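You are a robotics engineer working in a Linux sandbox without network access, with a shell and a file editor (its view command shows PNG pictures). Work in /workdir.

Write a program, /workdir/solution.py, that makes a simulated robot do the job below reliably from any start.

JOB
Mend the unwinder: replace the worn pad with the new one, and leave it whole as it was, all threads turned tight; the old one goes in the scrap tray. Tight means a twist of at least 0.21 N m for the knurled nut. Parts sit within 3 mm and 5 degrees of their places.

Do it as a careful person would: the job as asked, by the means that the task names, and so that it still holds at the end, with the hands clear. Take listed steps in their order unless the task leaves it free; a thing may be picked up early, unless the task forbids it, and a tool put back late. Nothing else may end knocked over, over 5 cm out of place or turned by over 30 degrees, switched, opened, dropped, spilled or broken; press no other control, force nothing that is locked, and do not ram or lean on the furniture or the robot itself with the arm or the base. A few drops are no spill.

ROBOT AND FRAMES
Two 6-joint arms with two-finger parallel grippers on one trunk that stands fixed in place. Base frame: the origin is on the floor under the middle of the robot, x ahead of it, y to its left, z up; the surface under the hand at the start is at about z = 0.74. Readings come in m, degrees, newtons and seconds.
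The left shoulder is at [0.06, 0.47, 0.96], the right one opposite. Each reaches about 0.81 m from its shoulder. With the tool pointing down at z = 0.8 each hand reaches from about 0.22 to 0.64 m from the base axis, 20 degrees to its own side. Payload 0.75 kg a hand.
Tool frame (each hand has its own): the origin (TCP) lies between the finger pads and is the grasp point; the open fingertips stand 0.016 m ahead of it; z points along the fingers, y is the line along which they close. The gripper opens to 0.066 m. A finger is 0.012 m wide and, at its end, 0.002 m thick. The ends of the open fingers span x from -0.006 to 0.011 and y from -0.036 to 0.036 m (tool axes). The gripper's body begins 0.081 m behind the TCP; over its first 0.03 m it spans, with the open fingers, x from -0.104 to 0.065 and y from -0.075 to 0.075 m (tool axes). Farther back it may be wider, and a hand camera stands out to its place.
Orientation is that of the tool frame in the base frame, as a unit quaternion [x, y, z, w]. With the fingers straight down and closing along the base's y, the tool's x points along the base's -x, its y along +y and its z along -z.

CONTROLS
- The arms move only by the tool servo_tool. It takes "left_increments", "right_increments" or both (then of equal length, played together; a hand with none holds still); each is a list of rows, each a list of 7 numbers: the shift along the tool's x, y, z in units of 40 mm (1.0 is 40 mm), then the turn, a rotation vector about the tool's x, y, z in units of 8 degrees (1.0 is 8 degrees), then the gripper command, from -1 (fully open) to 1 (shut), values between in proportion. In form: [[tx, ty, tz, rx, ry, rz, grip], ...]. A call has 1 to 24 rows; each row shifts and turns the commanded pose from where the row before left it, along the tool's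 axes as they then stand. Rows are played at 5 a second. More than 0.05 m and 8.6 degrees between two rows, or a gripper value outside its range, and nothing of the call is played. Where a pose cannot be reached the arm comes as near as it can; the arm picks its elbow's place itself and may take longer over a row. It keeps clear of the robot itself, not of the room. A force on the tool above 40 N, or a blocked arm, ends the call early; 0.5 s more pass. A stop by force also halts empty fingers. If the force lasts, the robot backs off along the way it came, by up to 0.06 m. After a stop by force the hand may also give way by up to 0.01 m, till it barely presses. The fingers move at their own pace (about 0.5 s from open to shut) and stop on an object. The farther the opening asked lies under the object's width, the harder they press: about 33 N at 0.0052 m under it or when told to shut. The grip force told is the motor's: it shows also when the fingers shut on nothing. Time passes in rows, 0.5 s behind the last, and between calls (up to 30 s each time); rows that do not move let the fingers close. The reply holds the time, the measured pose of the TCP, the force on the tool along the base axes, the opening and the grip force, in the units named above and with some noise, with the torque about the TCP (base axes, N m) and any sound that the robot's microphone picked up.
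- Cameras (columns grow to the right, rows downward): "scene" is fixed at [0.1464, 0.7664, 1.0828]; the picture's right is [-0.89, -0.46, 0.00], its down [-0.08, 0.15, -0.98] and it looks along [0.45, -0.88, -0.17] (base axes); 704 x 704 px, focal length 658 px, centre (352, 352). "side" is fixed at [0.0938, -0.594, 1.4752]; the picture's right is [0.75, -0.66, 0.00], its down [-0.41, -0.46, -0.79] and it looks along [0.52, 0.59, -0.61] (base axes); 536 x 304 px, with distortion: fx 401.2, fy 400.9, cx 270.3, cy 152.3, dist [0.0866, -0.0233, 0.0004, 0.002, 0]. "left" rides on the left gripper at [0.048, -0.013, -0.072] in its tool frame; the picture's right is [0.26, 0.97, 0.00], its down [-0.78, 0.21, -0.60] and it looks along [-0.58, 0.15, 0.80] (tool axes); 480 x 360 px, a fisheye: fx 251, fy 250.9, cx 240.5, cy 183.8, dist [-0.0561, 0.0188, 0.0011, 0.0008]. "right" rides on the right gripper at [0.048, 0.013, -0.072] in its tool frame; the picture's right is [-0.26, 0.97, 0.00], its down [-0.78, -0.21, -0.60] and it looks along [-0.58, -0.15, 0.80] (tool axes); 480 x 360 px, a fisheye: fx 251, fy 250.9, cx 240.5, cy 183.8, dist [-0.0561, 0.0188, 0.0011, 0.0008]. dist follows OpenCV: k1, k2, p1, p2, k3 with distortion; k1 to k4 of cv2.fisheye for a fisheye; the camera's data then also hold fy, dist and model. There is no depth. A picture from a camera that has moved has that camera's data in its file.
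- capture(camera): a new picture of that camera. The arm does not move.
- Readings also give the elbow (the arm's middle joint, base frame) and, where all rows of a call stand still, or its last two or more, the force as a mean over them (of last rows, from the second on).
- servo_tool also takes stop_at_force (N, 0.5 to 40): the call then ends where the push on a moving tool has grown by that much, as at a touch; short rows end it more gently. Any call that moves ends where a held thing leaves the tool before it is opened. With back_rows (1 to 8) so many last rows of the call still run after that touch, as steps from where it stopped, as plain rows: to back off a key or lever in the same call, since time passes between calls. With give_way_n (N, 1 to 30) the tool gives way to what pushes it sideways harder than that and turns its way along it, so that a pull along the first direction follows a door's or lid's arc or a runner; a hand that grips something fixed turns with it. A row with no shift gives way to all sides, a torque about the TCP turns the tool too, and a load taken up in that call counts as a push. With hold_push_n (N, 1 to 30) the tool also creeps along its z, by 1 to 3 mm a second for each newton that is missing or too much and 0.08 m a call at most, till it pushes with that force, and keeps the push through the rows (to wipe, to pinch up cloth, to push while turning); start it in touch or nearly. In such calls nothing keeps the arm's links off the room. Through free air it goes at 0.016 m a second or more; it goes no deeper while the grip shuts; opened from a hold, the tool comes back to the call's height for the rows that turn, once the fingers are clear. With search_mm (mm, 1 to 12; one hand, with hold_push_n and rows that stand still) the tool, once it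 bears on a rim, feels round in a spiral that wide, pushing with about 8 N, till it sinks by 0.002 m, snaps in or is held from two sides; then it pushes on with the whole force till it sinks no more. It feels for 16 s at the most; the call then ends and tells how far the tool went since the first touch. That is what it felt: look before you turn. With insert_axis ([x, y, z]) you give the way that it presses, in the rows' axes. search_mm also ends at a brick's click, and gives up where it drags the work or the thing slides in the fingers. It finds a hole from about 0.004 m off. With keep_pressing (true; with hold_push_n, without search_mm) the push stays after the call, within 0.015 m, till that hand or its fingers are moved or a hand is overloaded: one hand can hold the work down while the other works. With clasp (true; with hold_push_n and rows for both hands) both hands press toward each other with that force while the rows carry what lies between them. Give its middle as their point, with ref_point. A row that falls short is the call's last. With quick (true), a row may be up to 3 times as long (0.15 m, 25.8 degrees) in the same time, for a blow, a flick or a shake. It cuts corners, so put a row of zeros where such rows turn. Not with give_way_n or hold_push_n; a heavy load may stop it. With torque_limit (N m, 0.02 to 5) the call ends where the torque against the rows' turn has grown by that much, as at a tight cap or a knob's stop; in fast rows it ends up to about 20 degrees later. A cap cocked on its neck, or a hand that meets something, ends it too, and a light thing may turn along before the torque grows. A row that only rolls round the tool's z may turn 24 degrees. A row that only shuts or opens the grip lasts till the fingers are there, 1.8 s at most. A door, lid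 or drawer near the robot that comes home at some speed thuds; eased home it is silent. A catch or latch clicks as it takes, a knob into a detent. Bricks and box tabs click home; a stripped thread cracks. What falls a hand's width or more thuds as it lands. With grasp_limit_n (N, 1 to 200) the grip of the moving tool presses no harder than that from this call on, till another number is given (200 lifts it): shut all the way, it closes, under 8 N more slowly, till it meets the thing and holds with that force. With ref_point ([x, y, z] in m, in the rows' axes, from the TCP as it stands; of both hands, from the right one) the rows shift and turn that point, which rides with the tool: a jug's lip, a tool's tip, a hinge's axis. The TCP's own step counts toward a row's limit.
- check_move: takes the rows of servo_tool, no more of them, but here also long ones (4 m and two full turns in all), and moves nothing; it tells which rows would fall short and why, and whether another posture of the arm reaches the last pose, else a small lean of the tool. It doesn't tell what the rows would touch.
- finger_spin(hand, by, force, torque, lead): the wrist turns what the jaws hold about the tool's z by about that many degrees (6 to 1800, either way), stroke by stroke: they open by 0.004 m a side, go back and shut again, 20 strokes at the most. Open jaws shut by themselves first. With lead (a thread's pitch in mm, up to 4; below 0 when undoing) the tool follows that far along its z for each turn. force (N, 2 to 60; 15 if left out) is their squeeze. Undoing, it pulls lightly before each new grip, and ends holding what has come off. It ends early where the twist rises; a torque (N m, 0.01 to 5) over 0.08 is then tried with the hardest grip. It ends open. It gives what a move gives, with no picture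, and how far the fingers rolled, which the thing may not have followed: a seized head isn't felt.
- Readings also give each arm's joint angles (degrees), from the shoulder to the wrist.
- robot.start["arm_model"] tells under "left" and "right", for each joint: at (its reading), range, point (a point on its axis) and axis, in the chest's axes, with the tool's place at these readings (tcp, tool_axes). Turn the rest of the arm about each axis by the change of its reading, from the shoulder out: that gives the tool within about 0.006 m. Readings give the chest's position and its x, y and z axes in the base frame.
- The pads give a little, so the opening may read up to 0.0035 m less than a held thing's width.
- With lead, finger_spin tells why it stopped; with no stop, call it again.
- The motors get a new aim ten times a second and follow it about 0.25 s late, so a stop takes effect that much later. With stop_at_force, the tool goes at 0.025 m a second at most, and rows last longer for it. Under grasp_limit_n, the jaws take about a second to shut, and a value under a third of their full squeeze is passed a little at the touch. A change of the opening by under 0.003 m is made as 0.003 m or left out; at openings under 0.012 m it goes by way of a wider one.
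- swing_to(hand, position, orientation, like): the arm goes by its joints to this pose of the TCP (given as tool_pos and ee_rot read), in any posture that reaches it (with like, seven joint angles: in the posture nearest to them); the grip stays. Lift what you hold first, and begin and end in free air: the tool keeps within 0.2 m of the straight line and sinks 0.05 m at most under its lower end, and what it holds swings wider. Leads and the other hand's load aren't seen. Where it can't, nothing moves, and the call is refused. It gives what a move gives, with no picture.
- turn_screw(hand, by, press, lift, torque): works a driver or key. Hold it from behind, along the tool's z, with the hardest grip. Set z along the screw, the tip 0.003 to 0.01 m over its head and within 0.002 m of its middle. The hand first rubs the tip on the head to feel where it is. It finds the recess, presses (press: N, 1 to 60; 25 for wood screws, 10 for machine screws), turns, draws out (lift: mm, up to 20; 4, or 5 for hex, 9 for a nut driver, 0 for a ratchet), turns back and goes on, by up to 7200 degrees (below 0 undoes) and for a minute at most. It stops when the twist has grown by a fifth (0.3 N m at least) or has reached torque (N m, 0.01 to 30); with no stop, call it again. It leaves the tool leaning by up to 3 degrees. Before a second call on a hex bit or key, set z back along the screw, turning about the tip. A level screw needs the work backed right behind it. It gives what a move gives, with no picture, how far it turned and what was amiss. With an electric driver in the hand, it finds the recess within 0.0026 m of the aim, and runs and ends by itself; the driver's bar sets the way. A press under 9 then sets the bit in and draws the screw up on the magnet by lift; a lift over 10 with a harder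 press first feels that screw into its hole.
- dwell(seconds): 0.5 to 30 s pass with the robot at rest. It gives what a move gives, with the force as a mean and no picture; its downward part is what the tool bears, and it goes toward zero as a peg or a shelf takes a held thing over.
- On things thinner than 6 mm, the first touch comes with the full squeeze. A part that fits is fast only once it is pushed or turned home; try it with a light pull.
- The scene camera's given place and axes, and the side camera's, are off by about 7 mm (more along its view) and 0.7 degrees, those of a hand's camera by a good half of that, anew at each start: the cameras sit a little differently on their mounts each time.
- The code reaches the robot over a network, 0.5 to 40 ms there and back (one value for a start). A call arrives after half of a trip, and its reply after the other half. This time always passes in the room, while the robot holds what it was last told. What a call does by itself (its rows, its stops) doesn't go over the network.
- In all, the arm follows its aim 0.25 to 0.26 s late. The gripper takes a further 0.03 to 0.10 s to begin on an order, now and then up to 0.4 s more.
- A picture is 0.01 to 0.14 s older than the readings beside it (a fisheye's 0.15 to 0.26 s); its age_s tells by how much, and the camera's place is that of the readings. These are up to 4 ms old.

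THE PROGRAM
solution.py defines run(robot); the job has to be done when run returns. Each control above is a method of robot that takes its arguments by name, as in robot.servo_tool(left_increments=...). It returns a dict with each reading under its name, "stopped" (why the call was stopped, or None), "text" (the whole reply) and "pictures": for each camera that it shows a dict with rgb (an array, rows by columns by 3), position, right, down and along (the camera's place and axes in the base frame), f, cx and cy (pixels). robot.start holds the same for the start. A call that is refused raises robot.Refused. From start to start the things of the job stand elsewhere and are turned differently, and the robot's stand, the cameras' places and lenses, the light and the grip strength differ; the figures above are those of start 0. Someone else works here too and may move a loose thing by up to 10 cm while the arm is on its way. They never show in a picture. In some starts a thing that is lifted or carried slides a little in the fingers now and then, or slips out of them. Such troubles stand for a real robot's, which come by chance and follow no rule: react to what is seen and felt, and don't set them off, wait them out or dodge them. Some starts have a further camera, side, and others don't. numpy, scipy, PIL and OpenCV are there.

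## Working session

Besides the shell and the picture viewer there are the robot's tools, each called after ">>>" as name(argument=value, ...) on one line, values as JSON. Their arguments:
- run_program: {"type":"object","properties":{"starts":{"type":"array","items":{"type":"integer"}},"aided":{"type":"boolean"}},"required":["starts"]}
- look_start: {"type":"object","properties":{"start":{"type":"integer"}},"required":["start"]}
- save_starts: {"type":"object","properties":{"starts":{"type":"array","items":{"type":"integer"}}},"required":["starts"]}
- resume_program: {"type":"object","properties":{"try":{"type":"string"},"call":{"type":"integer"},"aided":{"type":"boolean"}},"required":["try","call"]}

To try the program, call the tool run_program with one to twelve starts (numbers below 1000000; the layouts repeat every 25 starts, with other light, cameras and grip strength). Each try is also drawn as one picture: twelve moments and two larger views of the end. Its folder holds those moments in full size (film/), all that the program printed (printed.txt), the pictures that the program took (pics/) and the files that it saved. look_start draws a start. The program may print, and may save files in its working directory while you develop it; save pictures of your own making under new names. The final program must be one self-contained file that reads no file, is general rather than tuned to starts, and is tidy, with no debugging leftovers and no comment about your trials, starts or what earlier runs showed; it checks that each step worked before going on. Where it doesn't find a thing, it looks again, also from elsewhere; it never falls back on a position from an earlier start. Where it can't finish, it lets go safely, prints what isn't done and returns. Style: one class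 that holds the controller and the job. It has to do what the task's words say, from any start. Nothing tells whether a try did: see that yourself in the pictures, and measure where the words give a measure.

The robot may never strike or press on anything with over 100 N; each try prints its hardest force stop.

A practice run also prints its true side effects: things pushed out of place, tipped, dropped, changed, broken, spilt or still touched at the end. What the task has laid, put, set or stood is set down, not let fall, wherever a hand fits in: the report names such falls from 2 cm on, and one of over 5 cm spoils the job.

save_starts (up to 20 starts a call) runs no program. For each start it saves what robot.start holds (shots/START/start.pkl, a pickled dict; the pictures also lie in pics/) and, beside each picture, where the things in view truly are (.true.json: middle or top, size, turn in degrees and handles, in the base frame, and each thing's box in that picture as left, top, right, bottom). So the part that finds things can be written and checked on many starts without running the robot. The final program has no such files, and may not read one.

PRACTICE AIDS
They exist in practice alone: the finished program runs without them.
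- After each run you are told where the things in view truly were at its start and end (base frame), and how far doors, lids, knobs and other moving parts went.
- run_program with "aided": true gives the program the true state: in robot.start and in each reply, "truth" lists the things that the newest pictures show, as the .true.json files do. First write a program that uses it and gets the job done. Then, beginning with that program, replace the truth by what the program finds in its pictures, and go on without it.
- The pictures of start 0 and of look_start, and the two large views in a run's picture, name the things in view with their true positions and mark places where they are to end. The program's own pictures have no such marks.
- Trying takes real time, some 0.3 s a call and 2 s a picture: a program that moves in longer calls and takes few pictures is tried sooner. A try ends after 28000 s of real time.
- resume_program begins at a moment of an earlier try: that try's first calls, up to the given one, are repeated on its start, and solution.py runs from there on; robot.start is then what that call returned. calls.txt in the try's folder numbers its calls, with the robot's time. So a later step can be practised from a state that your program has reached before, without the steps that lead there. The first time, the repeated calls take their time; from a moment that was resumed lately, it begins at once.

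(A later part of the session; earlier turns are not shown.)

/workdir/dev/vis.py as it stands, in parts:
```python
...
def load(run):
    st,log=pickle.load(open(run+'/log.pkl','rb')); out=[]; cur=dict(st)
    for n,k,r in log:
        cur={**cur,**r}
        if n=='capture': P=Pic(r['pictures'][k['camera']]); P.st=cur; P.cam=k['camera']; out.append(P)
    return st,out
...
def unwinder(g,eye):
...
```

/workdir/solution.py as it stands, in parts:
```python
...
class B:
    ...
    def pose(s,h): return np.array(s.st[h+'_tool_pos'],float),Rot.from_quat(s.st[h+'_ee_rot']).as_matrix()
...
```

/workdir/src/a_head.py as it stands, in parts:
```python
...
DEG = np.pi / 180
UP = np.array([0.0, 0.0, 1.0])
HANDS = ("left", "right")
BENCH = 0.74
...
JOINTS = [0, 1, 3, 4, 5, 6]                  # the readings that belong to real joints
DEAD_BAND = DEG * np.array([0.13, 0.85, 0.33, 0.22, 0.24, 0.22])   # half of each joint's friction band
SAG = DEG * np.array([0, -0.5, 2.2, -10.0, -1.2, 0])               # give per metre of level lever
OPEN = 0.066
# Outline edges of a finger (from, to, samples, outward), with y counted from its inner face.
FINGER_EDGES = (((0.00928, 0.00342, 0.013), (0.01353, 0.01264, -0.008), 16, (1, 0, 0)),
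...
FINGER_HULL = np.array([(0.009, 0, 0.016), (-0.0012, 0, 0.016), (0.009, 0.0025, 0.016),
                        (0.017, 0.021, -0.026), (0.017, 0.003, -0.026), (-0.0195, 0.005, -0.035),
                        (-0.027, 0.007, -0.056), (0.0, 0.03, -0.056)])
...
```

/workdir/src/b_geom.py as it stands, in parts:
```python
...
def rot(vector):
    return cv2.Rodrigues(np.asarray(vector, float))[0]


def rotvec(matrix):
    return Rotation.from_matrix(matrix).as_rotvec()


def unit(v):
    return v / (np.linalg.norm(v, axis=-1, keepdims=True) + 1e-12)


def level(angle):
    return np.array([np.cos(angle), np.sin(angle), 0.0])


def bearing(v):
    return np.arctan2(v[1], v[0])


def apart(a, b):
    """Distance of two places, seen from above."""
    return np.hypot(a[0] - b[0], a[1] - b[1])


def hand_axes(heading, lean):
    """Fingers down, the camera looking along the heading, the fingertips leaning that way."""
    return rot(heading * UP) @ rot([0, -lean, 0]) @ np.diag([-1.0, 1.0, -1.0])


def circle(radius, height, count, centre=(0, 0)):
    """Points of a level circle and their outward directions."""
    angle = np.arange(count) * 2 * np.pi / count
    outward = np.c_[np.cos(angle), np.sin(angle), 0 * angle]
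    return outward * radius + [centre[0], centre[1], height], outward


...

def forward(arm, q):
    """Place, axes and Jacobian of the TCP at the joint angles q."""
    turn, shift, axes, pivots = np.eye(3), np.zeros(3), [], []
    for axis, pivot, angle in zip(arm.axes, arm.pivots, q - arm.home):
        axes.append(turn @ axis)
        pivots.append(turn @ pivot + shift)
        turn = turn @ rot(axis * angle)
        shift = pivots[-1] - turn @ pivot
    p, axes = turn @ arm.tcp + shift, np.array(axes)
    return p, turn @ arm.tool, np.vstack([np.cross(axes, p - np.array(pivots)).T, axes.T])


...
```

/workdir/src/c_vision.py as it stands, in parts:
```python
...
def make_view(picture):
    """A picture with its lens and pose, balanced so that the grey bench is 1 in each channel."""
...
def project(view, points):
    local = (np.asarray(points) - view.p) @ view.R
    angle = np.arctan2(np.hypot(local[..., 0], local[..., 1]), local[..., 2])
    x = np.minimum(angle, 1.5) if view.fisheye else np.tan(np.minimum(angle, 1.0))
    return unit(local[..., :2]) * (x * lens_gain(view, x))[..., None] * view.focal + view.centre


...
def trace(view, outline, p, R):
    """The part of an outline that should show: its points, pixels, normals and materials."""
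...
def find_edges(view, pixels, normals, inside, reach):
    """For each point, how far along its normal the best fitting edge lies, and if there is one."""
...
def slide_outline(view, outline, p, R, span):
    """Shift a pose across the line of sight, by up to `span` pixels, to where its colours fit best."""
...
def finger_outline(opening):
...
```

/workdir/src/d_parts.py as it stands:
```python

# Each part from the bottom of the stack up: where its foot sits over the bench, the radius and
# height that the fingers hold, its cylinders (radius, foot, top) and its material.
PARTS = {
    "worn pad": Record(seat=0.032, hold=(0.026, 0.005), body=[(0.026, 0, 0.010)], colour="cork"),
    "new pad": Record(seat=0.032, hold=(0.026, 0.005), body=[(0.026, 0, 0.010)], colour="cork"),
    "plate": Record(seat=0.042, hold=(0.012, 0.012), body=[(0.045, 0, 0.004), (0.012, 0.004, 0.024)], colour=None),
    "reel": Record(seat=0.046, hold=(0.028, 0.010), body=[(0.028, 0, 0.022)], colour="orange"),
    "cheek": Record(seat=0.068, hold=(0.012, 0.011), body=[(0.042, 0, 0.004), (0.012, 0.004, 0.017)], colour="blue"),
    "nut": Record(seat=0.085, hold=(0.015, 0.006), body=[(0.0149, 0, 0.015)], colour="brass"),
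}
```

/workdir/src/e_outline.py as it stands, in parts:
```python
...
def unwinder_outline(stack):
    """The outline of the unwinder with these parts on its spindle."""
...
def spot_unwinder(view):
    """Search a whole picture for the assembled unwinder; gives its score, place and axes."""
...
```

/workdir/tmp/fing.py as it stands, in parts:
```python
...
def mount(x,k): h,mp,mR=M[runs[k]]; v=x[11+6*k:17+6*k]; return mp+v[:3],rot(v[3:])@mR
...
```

```bash
cd /workdir; python3 - <<'E'
import pickle,json,glob,numpy as np
for s in range(25):
    th={}
    for f in glob.glob(f'shots/{s}/pics/*.true.json'):
        for t in json.load(open(f))['things']: th[t['name']]=t
    st=pickle.load(open(f'shots/{s}/start.pkl','rb'))
    def g(n):
        t=th.get(n)
        if not t: return '   -   '
        c=t.get('centre',t.get('top')); return f"({c[0]:.3f},{c[1]:+.3f}) {t.get('yaw',0):4.0f}"
    print(s,'unw',g('reel plate'),'pad',g('new pad'),'tray',g('scrap tray'),'leaf',g('leaflet'),list(st['pictures']))
E
ls runs/005_start0 runs/005_start0/pics | head -60
```

```text
0 unw (0.522,+0.099)  -84 pad (0.441,+0.047) -116 tray (0.578,-0.247)  -84 leaf    -    ['scene', 'right', 'left', 'side']
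1 unw (0.497,-0.066) -105 pad (0.478,+0.110) -148 tray (0.427,-0.409) -105 leaf (0.689,-0.220)  -97 ['scene', 'right', 'left', 'side']
2 unw (0.494,+0.123)  -84 pad (0.399,+0.029)  -37 tray (0.553,-0.223)  -84 leaf    -    ['scene', 'right', 'left', 'side']
3 unw (0.542,+0.140)  -78 pad (0.396,+0.279)   96 tray (0.637,-0.197)  -78 leaf    -    ['scene', 'right', 'left', 'side']
4 unw (0.496,+0.142)  -82 pad (0.592,+0.196)  101 tray (0.567,-0.202)  -82 leaf (0.742,+0.292)  -85 ['scene', 'right', 'left', 'side']
5 unw (0.495,+0.200)  -77 pad (0.543,+0.327)  -13 tray (0.593,-0.136)  -77 leaf    -    ['scene', 'right', 'left', 'side']
6 unw (0.416,+0.246)  -59 pad (0.493,+0.293)   38 tray (0.612,-0.044)  -59 leaf (0.676,+0.471)  -55 ['scene', 'right', 'left', 'side']
7 unw (0.485,+0.142)  -76 pad (0.484,+0.293)   40 tray (0.587,-0.193)  -76 leaf (0.702,+0.156)  -78 ['scene', 'right', 'left', 'side']
8 unw (0.483,+0.104)  -82 pad (0.390,+0.127)   53 tray (0.551,-0.240)  -82 leaf    -    ['scene', 'right', 'left', 'side']
9 unw (0.479,+0.095)  -75 pad (0.247,+0.099)  -41 tray (0.587,-0.239)  -75 leaf (0.749,+0.157)  -72 ['scene', 'right', 'left', 'side']
10 unw (0.467,+0.109)  -80 pad (0.424,+0.212)  -82 tray (0.550,-0.231)  -80 leaf    -    ['scene', 'right', 'left', 'side']
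11 unw (0.471,+0.084)  -79 pad (0.402,+0.332) -151 tray (0.555,-0.256)  -79 leaf    -    ['scene', 'right', 'left', 'side']
12 unw (0.497,+0.104)  -85 pad (0.426,+0.245)  -38 tray (0.547,-0.243)  -85 leaf    -    ['scene', 'right', 'left', 'side']
13 unw (0.509,+0.089)  -75 pad (0.507,+0.181)   72 tray (0.617,-0.244)  -75 leaf    -    ['scene', 'right', 'left', 'side']
14 unw (0.506,+0.163)  -77 pad (0.397,+0.252)   80 tray (0.601,-0.175)  -77 leaf    -    ['scene', 'right', 'left', 'side']
15 unw (0.529,+0.127)  -86 pad (0.539,+0.246)  -61 tray (0.575,-0.221)  -86 leaf    -    ['scene', 'right', 'left', 'side']
16 unw (0.506,+0.171)  -82 pad (0.422,+0.260)  -71 tray (0.571,-0.173)  -82 leaf    -    ['scene', 'right', 'left', 'side']
17 unw (0.490,+0.087)  -85 pad (0.463,+0.209)  -83 tray (0.543,-0.259)  -85 leaf    -    ['scene', 'right', 'left', 'side']
18 unw (0.477,+0.164)  -77 pad (0.538,+0.272)  147 tray (0.575,-0.173)  -77 leaf    -    ['scene', 'right', 'left', 'side']
19 unw (0.519,+0.118)  -88 pad (0.529,+0.206)  -89 tray (0.552,-0.231)  -88 leaf    -    ['scene', 'right', 'left', 'side']
20 unw (0.489,+0.147)  -80 pad (0.598,+0.176) -167 tray (0.571,-0.194)  -80 leaf    -    ['scene', 'right', 'left', 'side']
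21 unw (0.538,+0.203)  -83 pad (0.531,+0.321) -142 tray (0.602,-0.142)  -83 leaf    -    ['scene', 'right', 'left', 'side']
22 unw (0.368,+0.343)  -53 pad (0.287,+0.262)   73 tray (0.594,+0.074)  -53 leaf (0.492,+0.500)  -63 ['scene', 'right', 'left', 'side']
23 unw (0.487,+0.131)  -80 pad (0.397,+0.168)  -57 tray (0.570,-0.209)  -80 leaf (0.747,+0.160)  -63 ['scene', 'right', 'left', 'side']
24 unw (0.538,+0.155)  -82 pad (0.485,+0.313)    4 tray (0.605,-0.189)  -82 leaf    -    ['scene', 'right', 'left', 'side']
runs/005_start0:
calls.txt
film
film.png
log.pkl
log.txt
pics
printed.txt
solution.py

runs/005_start0/pics:
000_left.json
000_left.png
000_right.json
000_right.png
000_scene.json
000_scene.png
000_side.json
000_side.png
006_left.json
006_left.png
009_left.json
009_left.png
012_left.json
012_left.png
015_left.json
015_left.png
018_left.json
018_left.png
020_left.json
020_left.png
023_left.json
023_left.png
027_left.json
027_left.png
032_left.json
032_left.png
036_left.json
036_left.png
041_left.json
041_left.png
045_left.json
045_left.png
050_left.json
050_left.png
054_left.json
054_left.png
059_left.json
059_left.png
062_left.json
062_left.png
066_left.json
066_left.png
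069_left.json
069_left.png
073_left.json
073_left.png
076_left.json
076_left.png
080_left.json
```

```bash
cd /workdir; python3 - <<'E'
import pickle,numpy as np
for s in range(0,40,3):
    st=pickle.load(open(f'shots/{s}/start.pkl','rb'))
    print(s,st['chest position'],st['chest axes'][0],st['left_tool_pos'],st['right_tool_pos'],st['arm_model']['left']['point'][1])
E
cat runs/005_start0/calls.txt | head -8; cat dev/vis.py | sed -n 1,200p | grep -n "def load" -A14
```

```text
0 [-0.0001, -0.0001, 0.9601] [1.0, 0.0003, 0.0] [0.301, 0.1864, 1.1169] [0.268, -0.1064, 1.075] [0.06, 0.47, 0.0]
3 [0.0, -0.0, 0.96] [1.0, 0.0, 0.0] [0.3271, 0.2606, 1.0889] [0.2863, -0.0339, 1.07] [0.06, 0.47, 0.0]
6 [-0.0, 0.0001, 0.96] [1.0, 0.0, 0.0] [0.3777, 0.415, 1.0218] [0.287, 0.0236, 0.9956] [0.06, 0.47, 0.0]
9 [-0.0001, -0.0, 0.9601] [1.0, -0.0002, 0.0] [0.4022, 0.2616, 1.0183] [0.321, -0.1438, 0.9973] [0.06, 0.47, 0.0]
12 [-0.0001, -0.0001, 0.9601] [1.0, 0.0, 0.0] [0.2617, 0.1239, 1.0964] [0.3279, -0.1295, 1.0302] [0.06, 0.47, 0.0]
15 [-0.0, 0.0, 0.9601] [1.0, 0.0, 0.0] [0.3046, 0.1784, 1.0945] [0.3401, -0.0916, 0.9965] [0.06, 0.47, 0.0]
18 [-0.0, 0.0, 0.96] [1.0, -0.0004, 0.0] [0.2905, 0.202, 1.12] [0.3472, -0.0513, 0.9964] [0.06, 0.47, 0.0]
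21 [0.0, 0.0, 0.9601] [1.0, -0.0004, 0.0] [0.346, 0.2338, 1.0764] [0.3501, -0.0349, 0.996] [0.06, 0.47, 0.0]
24 [-0.0001, -0.0001, 0.96] [1.0, 0.0, 0.0] [0.3301, 0.2567, 1.121] [0.3481, -0.0539, 1.0267] [0.06, 0.47, 0.0]
27 [-0.0, -0.0, 0.9601] [1.0, 0.0, 0.0] [0.3057, 0.1776, 1.1183] [0.3357, -0.1047, 0.9972] [0.06, 0.47, 0.0]
30 [0.0002, -0.0001, 0.96] [1.0, 0.0, 0.0] [0.3812, 0.3058, 1.0329] [0.3471, -0.0581, 1.0191] [0.06, 0.47, 0.0]
33 [-0.0, -0.0001, 0.96] [1.0, 0.0, 0.0] [0.3773, 0.248, 1.0241] [0.3404, -0.0907, 0.9974] [0.06, 0.47, 0.0]
36 [-0.0, -0.0, 0.9599] [1.0, 0.0, 0.0] [0.3442, 0.2369, 1.0741] [0.3345, -0.1101, 1.0249] [0.06, 0.47, 0.0]
39 [0.0, -0.0002, 0.9599] [1.0, -0.0001, 0.0] [0.4126, 0.3573, 1.0804] [0.2788, -0.0722, 1.0617] [0.06, 0.47, 0.0]
1 3.2 s servo_tool
2 6.1 s servo_tool
3 7.7 s servo_tool
4 8.7 s dwell
5 8.7 s capture
6 9.5 s servo_tool
7 10.3 s servo_tool
8 10.3 s capture
29:def load(run):
30-    st,log=pickle.load(open(run+'/log.pkl','rb')); out=[]; cur=dict(st)
31-    for n,k,r in log:
32-        cur={**cur,**r}
33-        if n=='capture': P=Pic(r['pictures'][k['camera']]); P.st=cur; P.cam=k['camera']; out.append(P)
34-    return st,out
35-def rz(a): return rot([0,0,np.radians(a)])
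36-HUE={'teal':(150,10,.07),'blue':(122,10,.09),'brass':(-52,6,.06),'cork':(-43,7,.04),'orange':(-40,6,.14),'red':(-25,6,.14)}
37-def cls(P,name):
38-    if not hasattr(P,'hue'):
39-        im=cv2.GaussianBlur(P.im,(0,0),0.8); t=im.sum(2)+0.03; r=(im[...,0]+.01)/t-1/3; b=(im[...,2]+.01)/t-1/3
40-        P.hue=np.degrees(np.arctan2(b,r)); P.sat=np.hypot(r,b); P.lum=t/3; P.maps={}
41-    if name not in P.maps:
42-        if name=='dark': m=np.clip((0.5-P.lum)/0.15,0,1)*np.clip((0.09-P.sat)/0.03,0,1)
43-        elif name=='white': m=np.clip((P.lum-0.6)/0.2,0,1)*np.clip((0.08-P.sat)/0.03,0,1)
```

```bash
cd /workdir; python3 - <<'E'
s=open('src/b_geom.py').read()
i=s.index('def forward(arm, q):')
s=s[:i]+'''def make_arm(start, hand):
    model, chest = start["arm_model"][hand], np.array(start["chest position"])
    pivots = np.array(model["point"])[JOINTS] + chest
    return Record(hand=hand, axes=unit(np.array(model["axis"])[JOINTS]), pivots=pivots, shoulder=pivots[1],
                  home=DEG * np.array(model["at"])[JOINTS], tcp=np.array(model["tcp"]) + chest,
                  tool=Rotation.from_matrix(np.transpose(model["tool_axes"])).as_matrix(),
                  offsets=np.zeros(6), lead=np.zeros(6), grip=-1.0, sightings=[], load=None)


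def forward(arm, q):
    """Place, axes and Jacobian of the TCP at the joint angles q."""
    turn, shift, axes, pivots = np.eye(3), np.zeros(3), [], []
    for axis, pivot, angle in zip(arm.axes, arm.pivots, q - arm.home):
        axes.append(turn @ axis)
        pivots.append(turn @ pivot + shift)
        turn = turn @ rot(axis * angle)
        shift = pivots[-1] - turn @ pivot
    p, axes = turn @ arm.tcp + shift, np.array(axes)
    return p, turn @ arm.tool, np.vstack([np.cross(axes, p - np.array(pivots)).T, axes.T])


def true_forward(arm, q):
    """The same for where the links truly stand when the motors read q."""
    return forward(arm, q + arm.offsets + SAG * forward(arm, q)[2][2])


def inverse(arm, p, R, q):
    """The motor angles near q for a pose. Where the elbow would get too straight, the hand leans."""
    weight = np.array([1, 1, 1, 0.02, 0.02, 0.02])
    for _ in range(60):
        here, axes, jacobian = true_forward(arm, q)
        error, jacobian = weight * np.r_[p - here, rotvec(R @ axes.T)], jacobian * weight[:, None]
        if q[2] <= LEAST_ELBOW and (np.linalg.pinv(jacobian) @ error)[2] < 0:
            jacobian[:, 2] = 0
        step = np.linalg.solve(jacobian.T @ jacobian + 1e-8 * np.eye(6), jacobian.T @ error)
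        q = q + step * min(1.0, 0.2 / (abs(step).max() + 1e-12))
        q[2] = max(q[2], LEAST_ELBOW)
        if abs(step).max() < 2e-5:
            break
    return q


def read_pose(state, hand):
    return np.array(state[hand + "_tool_pos"]), Rotation.from_quat(state[hand + "_ee_rot"]).as_matrix()


def read_motors(state, arm):
    """The joint readings, sharpened with the more finely read pose of the tool."""
    q = DEG * np.array(state[arm.hand + "_joint angles"])[JOINTS]
    (p, R), (here, axes, jacobian) = read_pose(state, arm.hand), forward(arm, q)
    weighted = jacobian.T * [100, 100, 100, 1, 1, 1]
    return q + np.linalg.solve(weighted @ jacobian + np.eye(6), weighted @ np.r_[p - here, rotvec(R @ axes.T)])


def compose(outer, inner):
    return outer[0] + outer[1] @ inner[0], outer[1] @ inner[1]


def relative(frame, pose):
    """A pose as seen from a frame."""
    return (pose[0] - frame[0]) @ frame[1], frame[1].T @ pose[1]
'''
open('src/b_geom.py','w').write(s)
s=open('src/a_head.py').read()
s=s.replace("OPEN = 0.066\n","LEAST_ELBOW = 24 * DEG\nOPEN = 0.066\n")
open('src/a_head.py','w').write(s)
E
cat > src/f_robot.py <<'E'


class Unfinished(Exception):
    """A step of the job that could not be done."""


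class Mender:
    """Moves the arms, looks, and does the job."""

    def __init__(self, robot):
        self.robot, self.state = robot, dict(robot.start)
        self.arms = [make_arm(robot.start, hand) for hand in HANDS]
        self.stack = ["worn pad", "plate", "reel", "cheek", "nut"]
        self.lying = {}
        self.unwinder = self.tray = self.worker = None
        self.take_readings()

    # ------------------------------------------------------------ moving

    def take_readings(self):
        for arm in self.arms:
            arm.q, arm.opening = read_motors(self.state, arm), self.state[arm.hand + "_opening"]
            arm.p, arm.R, _ = true_forward(arm, arm.q)

    def call(self, control, **arguments):
        reply = getattr(self.robot, control)(**arguments)
        self.state.update(reply)
        self.take_readings()
        return reply

    def follow(self, arm, path, **options):
        """Run the motors through these angles, each led by as much as its friction holds it back."""
        aims, last = [arm.q + arm.lead], arm.q
        for q in path:
            lead = np.where(abs(q - last) > 0.03 * DEG, np.sign(q - last) * DEAD_BAND,
                            np.clip(arm.lead, -DEAD_BAND, DEAD_BAND))
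            if last is arm.q and abs(lead - arm.lead).max() > 0.3 * DEG:
                aims.append(last + lead)
            aims.append(q + lead)
            last, arm.lead = q, lead
        rows = []
        for start, end in zip(aims, aims[1:]):
            (p0, R0, _), (p1, R1, _) = forward(arm, start), forward(arm, end)
            count = int(max(np.linalg.norm(p1 - p0) / 0.048, np.linalg.norm(rotvec(R0.T @ R1)) / (8.4 * DEG))) + 1
            turn = rotvec(R0.T @ R1) / count
            rows += [np.r_[(p1 - p0) @ R0 @ rot(k * turn) / count / 0.04, turn / (8 * DEG), arm.grip].tolist()
                     for k in range(count)]
        for first in range(0, len(rows), 24):
            if self.call("servo_tool", **{arm.hand + "_increments": rows[first:first + 24]}, **options)["stopped"]:
                return False
        return True

    def glide(self, arm, p, R=None, step=0.025, **options):
        """Go straight to a pose, at most `step` a row."""
        turn = np.zeros(3) if R is None else rotvec(R @ arm.R.T)
        count = int(max(np.linalg.norm(p - arm.p) / step, np.linalg.norm(turn) / (7 * DEG))) + 1
        path = [arm.q]
        for share in np.arange(1, count + 1) / count:
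            path.append(inverse(arm, arm.p + share * (p - arm.p), rot(share * turn) @ arm.R, path[-1]))
        return self.follow(arm, path[1:], **options)

    def settle(self, arm, p, R, tolerance=0.0005, step=0.025):
        """Go to a pose and correct till the hand is there; heights count half."""
        for _ in range(6):
            self.glide(arm, p, R, step)
            if np.linalg.norm((arm.p - p) * [1, 1, 0.5]) < tolerance:
                return True
        return False

    def set_jaws(self, arm, opening, force=200):
        arm.grip = float(np.clip(1 - 2 * opening / OPEN, -1, 1))
        self.call("servo_tool", **{arm.hand + "_increments": [[0, 0, 0, 0, 0, 0, arm.grip]]}, grasp_limit_n=force)

    def rest(self, arm):
        side = np.sign(arm.shoulder[1])
        if arm.p[2] < 0.95:
            self.glide(arm, np.r_[arm.p[:2], 0.96])
        self.glide(arm, np.array([0.3, 0.37 * side, 1.0]), hand_axes(-25 * DEG * side, 0), 0.035)

    # ------------------------------------------------------------ looking

    def look(self, arm):
        """A picture of the hand at rest, posed by the calibration and blind where the fingers are."""
        self.call("dwell", seconds=0.5)
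        view = make_view(self.call("capture", camera=arm.hand)["pictures"][arm.hand])
        view.p, view.R = compose((arm.p, arm.R), arm.mount)
        for side in (-1, 1):
            blind_to(view, arm.p + ((FINGER_HULL + [0, arm.opening / 2, 0]) * [1, side, 1]) @ arm.R.T)
        return view

    def find_mount(self, arm, picture):
        """Where the camera sits on the hand, from the fingers in its picture."""
        view, fingers = make_view(picture), finger_outline(arm.opening)
        p, R = read_pose(self.state, arm.hand)
        fit = fit_outline(view, fingers, slide_outline(view, fingers, p, R, 36), R, 0.008, 0.4 * DEG,
                          (12, 9, 6, 4, 2.5, 2))
        arm.mount = arm.first_mount = relative((fit.p, fit.R), (view.p, view.R))
        arm.mount_weight = whitener(fit.information + np.diag([1e4] * 3 + [2e4] * 3), fit.R, 0.0003, 0.1 * DEG)
        return fit.share > 0.6

    def sight_unwinder(self, arm):
        """Fit the unwinder in a new picture, and calibrate with it if it fits well."""
        view, outline = self.look(arm), unwinder_outline(self.stack)
        p, R = self.unwinder
        guesses = [(slide_outline(view, outline, p, R, 40), R)]
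        score, *spotted = spot_unwinder(view) if not arm.sightings else (0, None, None)
        guesses += [spotted] * int(score > 0.3)
        fit = max((fit_outline(view, outline, p, R, 0.03, 5 * DEG, (20, 14, 9, 6, 4, 3, 2)) for p, R in guesses),
                  key=lambda fit: fit.count)
        if fit.count < 70 or fit.share < 0.6:
            return False
        arm.sightings.append(Record(q=arm.q, seen=relative((view.p, view.R), (fit.p, fit.R)),
                                    weight=whitener(fit.information, fit.R, 0.0004, 0.1 * DEG)))
        self.calibrate()
        return True

    def calibrate(self):
        """Find the joints' offsets, the cameras' mounts and the unwinder's pose from all sightings."""
        def misses(x):
            self.unwinder = np.array([x[0], x[1], BENCH + x[3]]), rot(x[2] * UP)
            out = [x[3:4] / 0.001]
            for arm, (offsets, change) in zip(self.arms, x[4:].reshape(2, 2, 6)):
                arm.offsets = offsets.copy()
                arm.mount = relative((change[:3], rot(change[3:])), arm.first_mount)
                out += [offsets / (2.5 * DEG), arm.mount_weight @ change]
                for sighting in arm.sightings:
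                    camera = compose(true_forward(arm, sighting.q), arm.mount)
                    p, R = relative(self.unwinder, compose(camera, sighting.seen))
                    out.append(sighting.weight @ np.r_[p, rotvec(R)])
            return np.concatenate(out)

        x = np.r_[self.unwinder[0][:2], bearing(self.unwinder[1][:, 0]), 0,
                  np.concatenate([np.r_[arm.offsets, np.zeros(6)] for arm in self.arms])]
        x = least_squares(misses, x, x_scale=0.01, max_nfev=8).x
        self.take_readings() if misses(x) is None else self.take_readings()
        return misses(x)

    def view_from(self, arm, target, distance, side, height, lean):
        """Bring the hand to face a target from that distance, or from as near as it reaches."""
        p = target - distance * level(bearing(target - arm.shoulder) + side)
        reach = apart(p, arm.shoulder)
        p = arm.shoulder + (p - arm.shoulder) * np.clip(reach, 0.25, 0.55) / reach
        heading = bearing(target - p) if apart(target, p) > 0.06 else bearing(target - arm.shoulder) + side
        self.glide(arm, np.r_[p[:2], height], hand_axes(heading, lean), 0.035)

    def learn_arm(self, arm):
        for distance, side, height, lean in VIEWPOINTS:
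            self.view_from(arm, self.unwinder[0], distance, side * DEG, height, lean * DEG)
            self.sight_unwinder(arm)
        if len(arm.sightings) < 3:
            raise Unfinished(f"the {arm.hand} hand's camera does not make out the unwinder")
E
cat >> src/c_vision.py <<'E'


def blind_to(view, points, margin=3):
    """Leave out of a picture whatever lies within the hull of these points."""
    hull = cv2.convexHull(np.round(project(view, points)).astype(np.int32))
    cv2.fillConvexPoly(view.blind, hull, 1.0)
    cv2.polylines(view.blind, [hull], True, 1.0, 2 * margin)


def whitener(information, R, shift, turn):
    """The matrix that weighs a fitted pose's error in its own axes R, given this much further noise."""
    axes = np.kron(np.eye(2), R)
    covariance = axes.T @ np.linalg.inv(information + np.eye(6)) @ axes
    return np.linalg.inv(np.linalg.cholesky(covariance + np.diag([shift ** 2] * 3 + [turn ** 2] * 3)))
E
cat >> src/d_parts.py <<'E'

# Where a hand looks at the unwinder from to calibrate: distance, side (degrees), height, lean (degrees).
VIEWPOINTS = ((0.13, 0, 0.98, 0), (0.05, 60, 0.90, 0), (0.05, -60, 0.90, 0), (0.14, 0, 0.87, 20), (0.03, 0, 0.89, 8))
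E
cat > dev/harness.py <<'E'

# ======================================================== development harness
import pickle, time, base64, sys
np.set_printoptions(precision=2, suppress=True, linewidth=220)
LOG = open("log.txt", "w")
DEV = Record(n=0, view=None, k=0, m=None)
def log(*a): print(DEV.n, *a, file=LOG, flush=True)
_fit_outline = fit_outline
def fit_outline(view, outline, p, R, *a, **k):
    fit = _fit_outline(view, outline, p, R, *a, **k)
    if not hasattr(view, "canvas"):
        view.canvas = cv2.resize(np.clip(view.image[..., ::-1] * 150 * (1 - 0.3 * view.blind[..., None]), 0, 255).astype(np.uint8), None, fx=2, fy=2, interpolation=cv2.INTER_CUBIC)
        view.name = "v%03d_%d.jpg" % (DEV.n, DEV.k); DEV.k += 1
    _, px, nr, ins = trace(view, outline, fit.p, fit.R)
    if len(px):
        off, found = find_edges(view, px, nr, ins, 2)
        for u, o, f in zip(px, off, found):
            cv2.circle(view.canvas, tuple(np.round((u + .5) * 2 - .5).astype(int)), 1, (0, 255, 0) if f and abs(o) < 1 else (0, 0, 255), -1)
    cv2.imwrite(view.name, view.canvas)
    log("  fit", view.name, sys._getframe(1).f_code.co_name, "n", fit.count, "share %.2f" % fit.share, "p", fit.p * 1e3, "moved", (fit.p - p) * 1e3, rotvec(fit.R @ R.T) / DEG)
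    return fit
class Dev(Mender):
    def __init__(self, robot):
        super().__init__(robot); self.views = []; DEV.m = self
        if RESUME:
            self.__dict__.update(pickle.loads(base64.b64decode(RESUME))); DEV.n = self.n; self.take_readings()
    def checkpoint(self, name):
        d = {k: v for k, v in self.__dict__.items() if k not in ("robot", "state", "views")}; d["n"] = DEV.n
        d["state"] = {k: v for k, v in self.state.items() if k != "pictures"}
        pickle.dump(d, open("cp%03d.pkl" % DEV.n, "wb")); log("CHECKPOINT", name)
    def call(self, control, **k):
        r = super().call(control, **k); DEV.n += 1; DEV.k = 0
        if control not in ("servo_tool", "capture", "dwell") or r["stopped"] or "sound" in r["text"] or "hear" in r["text"]:
            log(control, {a: b for a, b in k.items() if "incr" not in a}, "stopped", r["stopped"], "|", " / ".join(l for l in r["text"].split("\n") if not l.startswith(("left_", "right_", "chest"))))
        return r
    def show(self, arm, tag=""):
        s, h = self.state, arm.hand
        log(tag, h, "p", arm.p * 1e3, "z", arm.R[:, 2] / DEG, "q", arm.q / DEG, "F", s[h + "_force"], "T", s[h + "_ft_torque"], "op", s[h + "_opening"], s[h + "_grip_force"])
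    def glide(self, arm, p, R=None, *a, **k):
        R0 = arm.R if R is None else R; q0 = arm.q; goal = inverse(arm, p, R0, arm.q)
        r = super().glide(arm, p, R, *a, **k)
        log("glide", arm.hand[0], p * 1e3, "err", (arm.p - p) * 1e3, rotvec(arm.R @ R0.T) / DEG, "dq", (goal - q0) / DEG, "qerr", (arm.q - goal) / DEG, "F", self.state[arm.hand + "_force"])
        return r
    def set_jaws(self, arm, *a, **k):
        super().set_jaws(arm, *a, **k); self.show(arm, "jaws")
    def look(self, arm):
        v = super().look(arm); self.note_view(arm, v); return v
    def note_view(self, arm, v):
        self.views.append(dict(n=DEV.n, hand=arm.hand, p=v.p, R=v.R, tool=(arm.p, arm.R), opening=arm.opening, unwinder=self.unwinder, truth=self.state.get("truth"), stack=list(self.stack)))
        pickle.dump(self.views, open("views.pkl", "wb"))
        if self.state.get("truth"): log("  truth", "; ".join("%s %s t%s y%s" % (t["name"], t.get("centre", t.get("top")), t.get("tilt"), t.get("yaw")) for t in self.state["truth"] if t["name"] not in ("leaflet", "scrap tray")))
    def calibrate(self):
        t = time.process_time(); r = super().calibrate()
        log("  calib", "unw", self.unwinder[0] * 1e3, "%.1f" % (bearing(self.unwinder[1][:, 0]) / DEG), *[(a.offsets / DEG, a.mount[0] * 1e3) for a in self.arms], "cost %.1f" % (r ** 2).sum() if r is not None else "", "t %.1f" % (time.process_time() - t))
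        return r
E
cat > build.py <<'E'
import sys,base64,glob
src=''.join(open('src/'+f).read() for f in 'a_head.py d_parts.py b_geom.py c_vision.py e_outline.py f_robot.py g_job.py'.split() if glob.glob('src/'+f))
if len(sys.argv)>1:
    res=base64.b64encode(open(sys.argv[2],'rb').read()).decode() if len(sys.argv)>2 else ''
    src+='\nRESUME=%r\n'%res+open('dev/harness.py').read()+open(sys.argv[1]).read()
open('solution.py','w').write(src); compile(src,'s','exec')
E
cat > dev/e4.py <<'E'
def run(robot):
    m=Dev(robot)
    for arm in m.arms: m.find_mount(arm,robot.start['pictures'][arm.hand])
    sc,p,R=max((spot_unwinder(make_view(x)) for x in robot.start['pictures'].values()),key=lambda s:s[0]); m.unwinder=(p,R)
    w,o=sorted(m.arms,key=lambda a:apart(a.shoulder,p)); m.worker=w
    m.rest(w); m.learn_arm(o); m.rest(o); m.learn_arm(w)
    m.checkpoint('calibrated')
    c=m.unwinder[0]; R=hand_axes(bearing(c-w.shoulder),0)
    m.set_jaws(w,0.046)
    m.settle(w,np.r_[c[:2],0.868],R); v=m.look(w)
    fit_outline(v,unwinder_outline(m.stack),*m.unwinder,0.003,0.5*DEG)
    m.settle(w,np.r_[c[:2],0.8435],R,step=0.008); v=m.look(w)
    fit_outline(v,unwinder_outline(m.stack),*m.unwinder,0.003,0.5*DEG)
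    m.checkpoint('at nut')
    m.set_jaws(w,0,15); m.look(w)
    for i in range(2):
        m.call('finger_spin',hand=w.hand,by=-360,force=20,lead=-1.25); m.show(w); m.look(w)
E
python3 build.py dev/e4.py
```

```text
(no output)
```

>>> run_program(starts=[8], aided=true)

```text
start 8: the program ran to its end; ended at 163 s after 59 calls; force stops 0; side effects: reel nut is still touched; picture: runs/006_start8/film.png
truly, at the start (base frame, m): new pad middle [0.39, 0.127, 0.745], turned 53.0 degrees; reel plate middle [0.483, 0.104, 0.794], turned -82.0 degrees; bonding tape reel middle [0.483, 0.104, 0.797], turned -82.0 degrees; reel cheek middle [0.483, 0.104, 0.816], turned -82.0 degrees; knurled nut middle [0.483, 0.104, 0.832], turned -82.0 degrees; scrap tray top [0.551, -0.24, 0.743], turned -82.0 degrees; scrap tray middle [0.551, -0.24, 0.751], turned -82.0 degrees
truly, at the end (base frame, m): new pad middle [0.39, 0.127, 0.745], turned 53.0 degrees; reel plate middle [0.484, 0.104, 0.794], turned -82.0 degrees; bonding tape reel middle [0.484, 0.104, 0.797], turned -82.0 degrees; reel cheek middle [0.483, 0.104, 0.816], turned -77.0 degrees; knurled nut middle [0.483, 0.104, 0.833], turned 36.0 degrees; scrap tray top [0.551, -0.24, 0.743], turned -82.0 degrees; leaflet middle [0.713, 0.162, 0.873], turned -91.0 degrees; scrap tray middle [0.551, -0.24, 0.751], turned -82.0 degrees
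```

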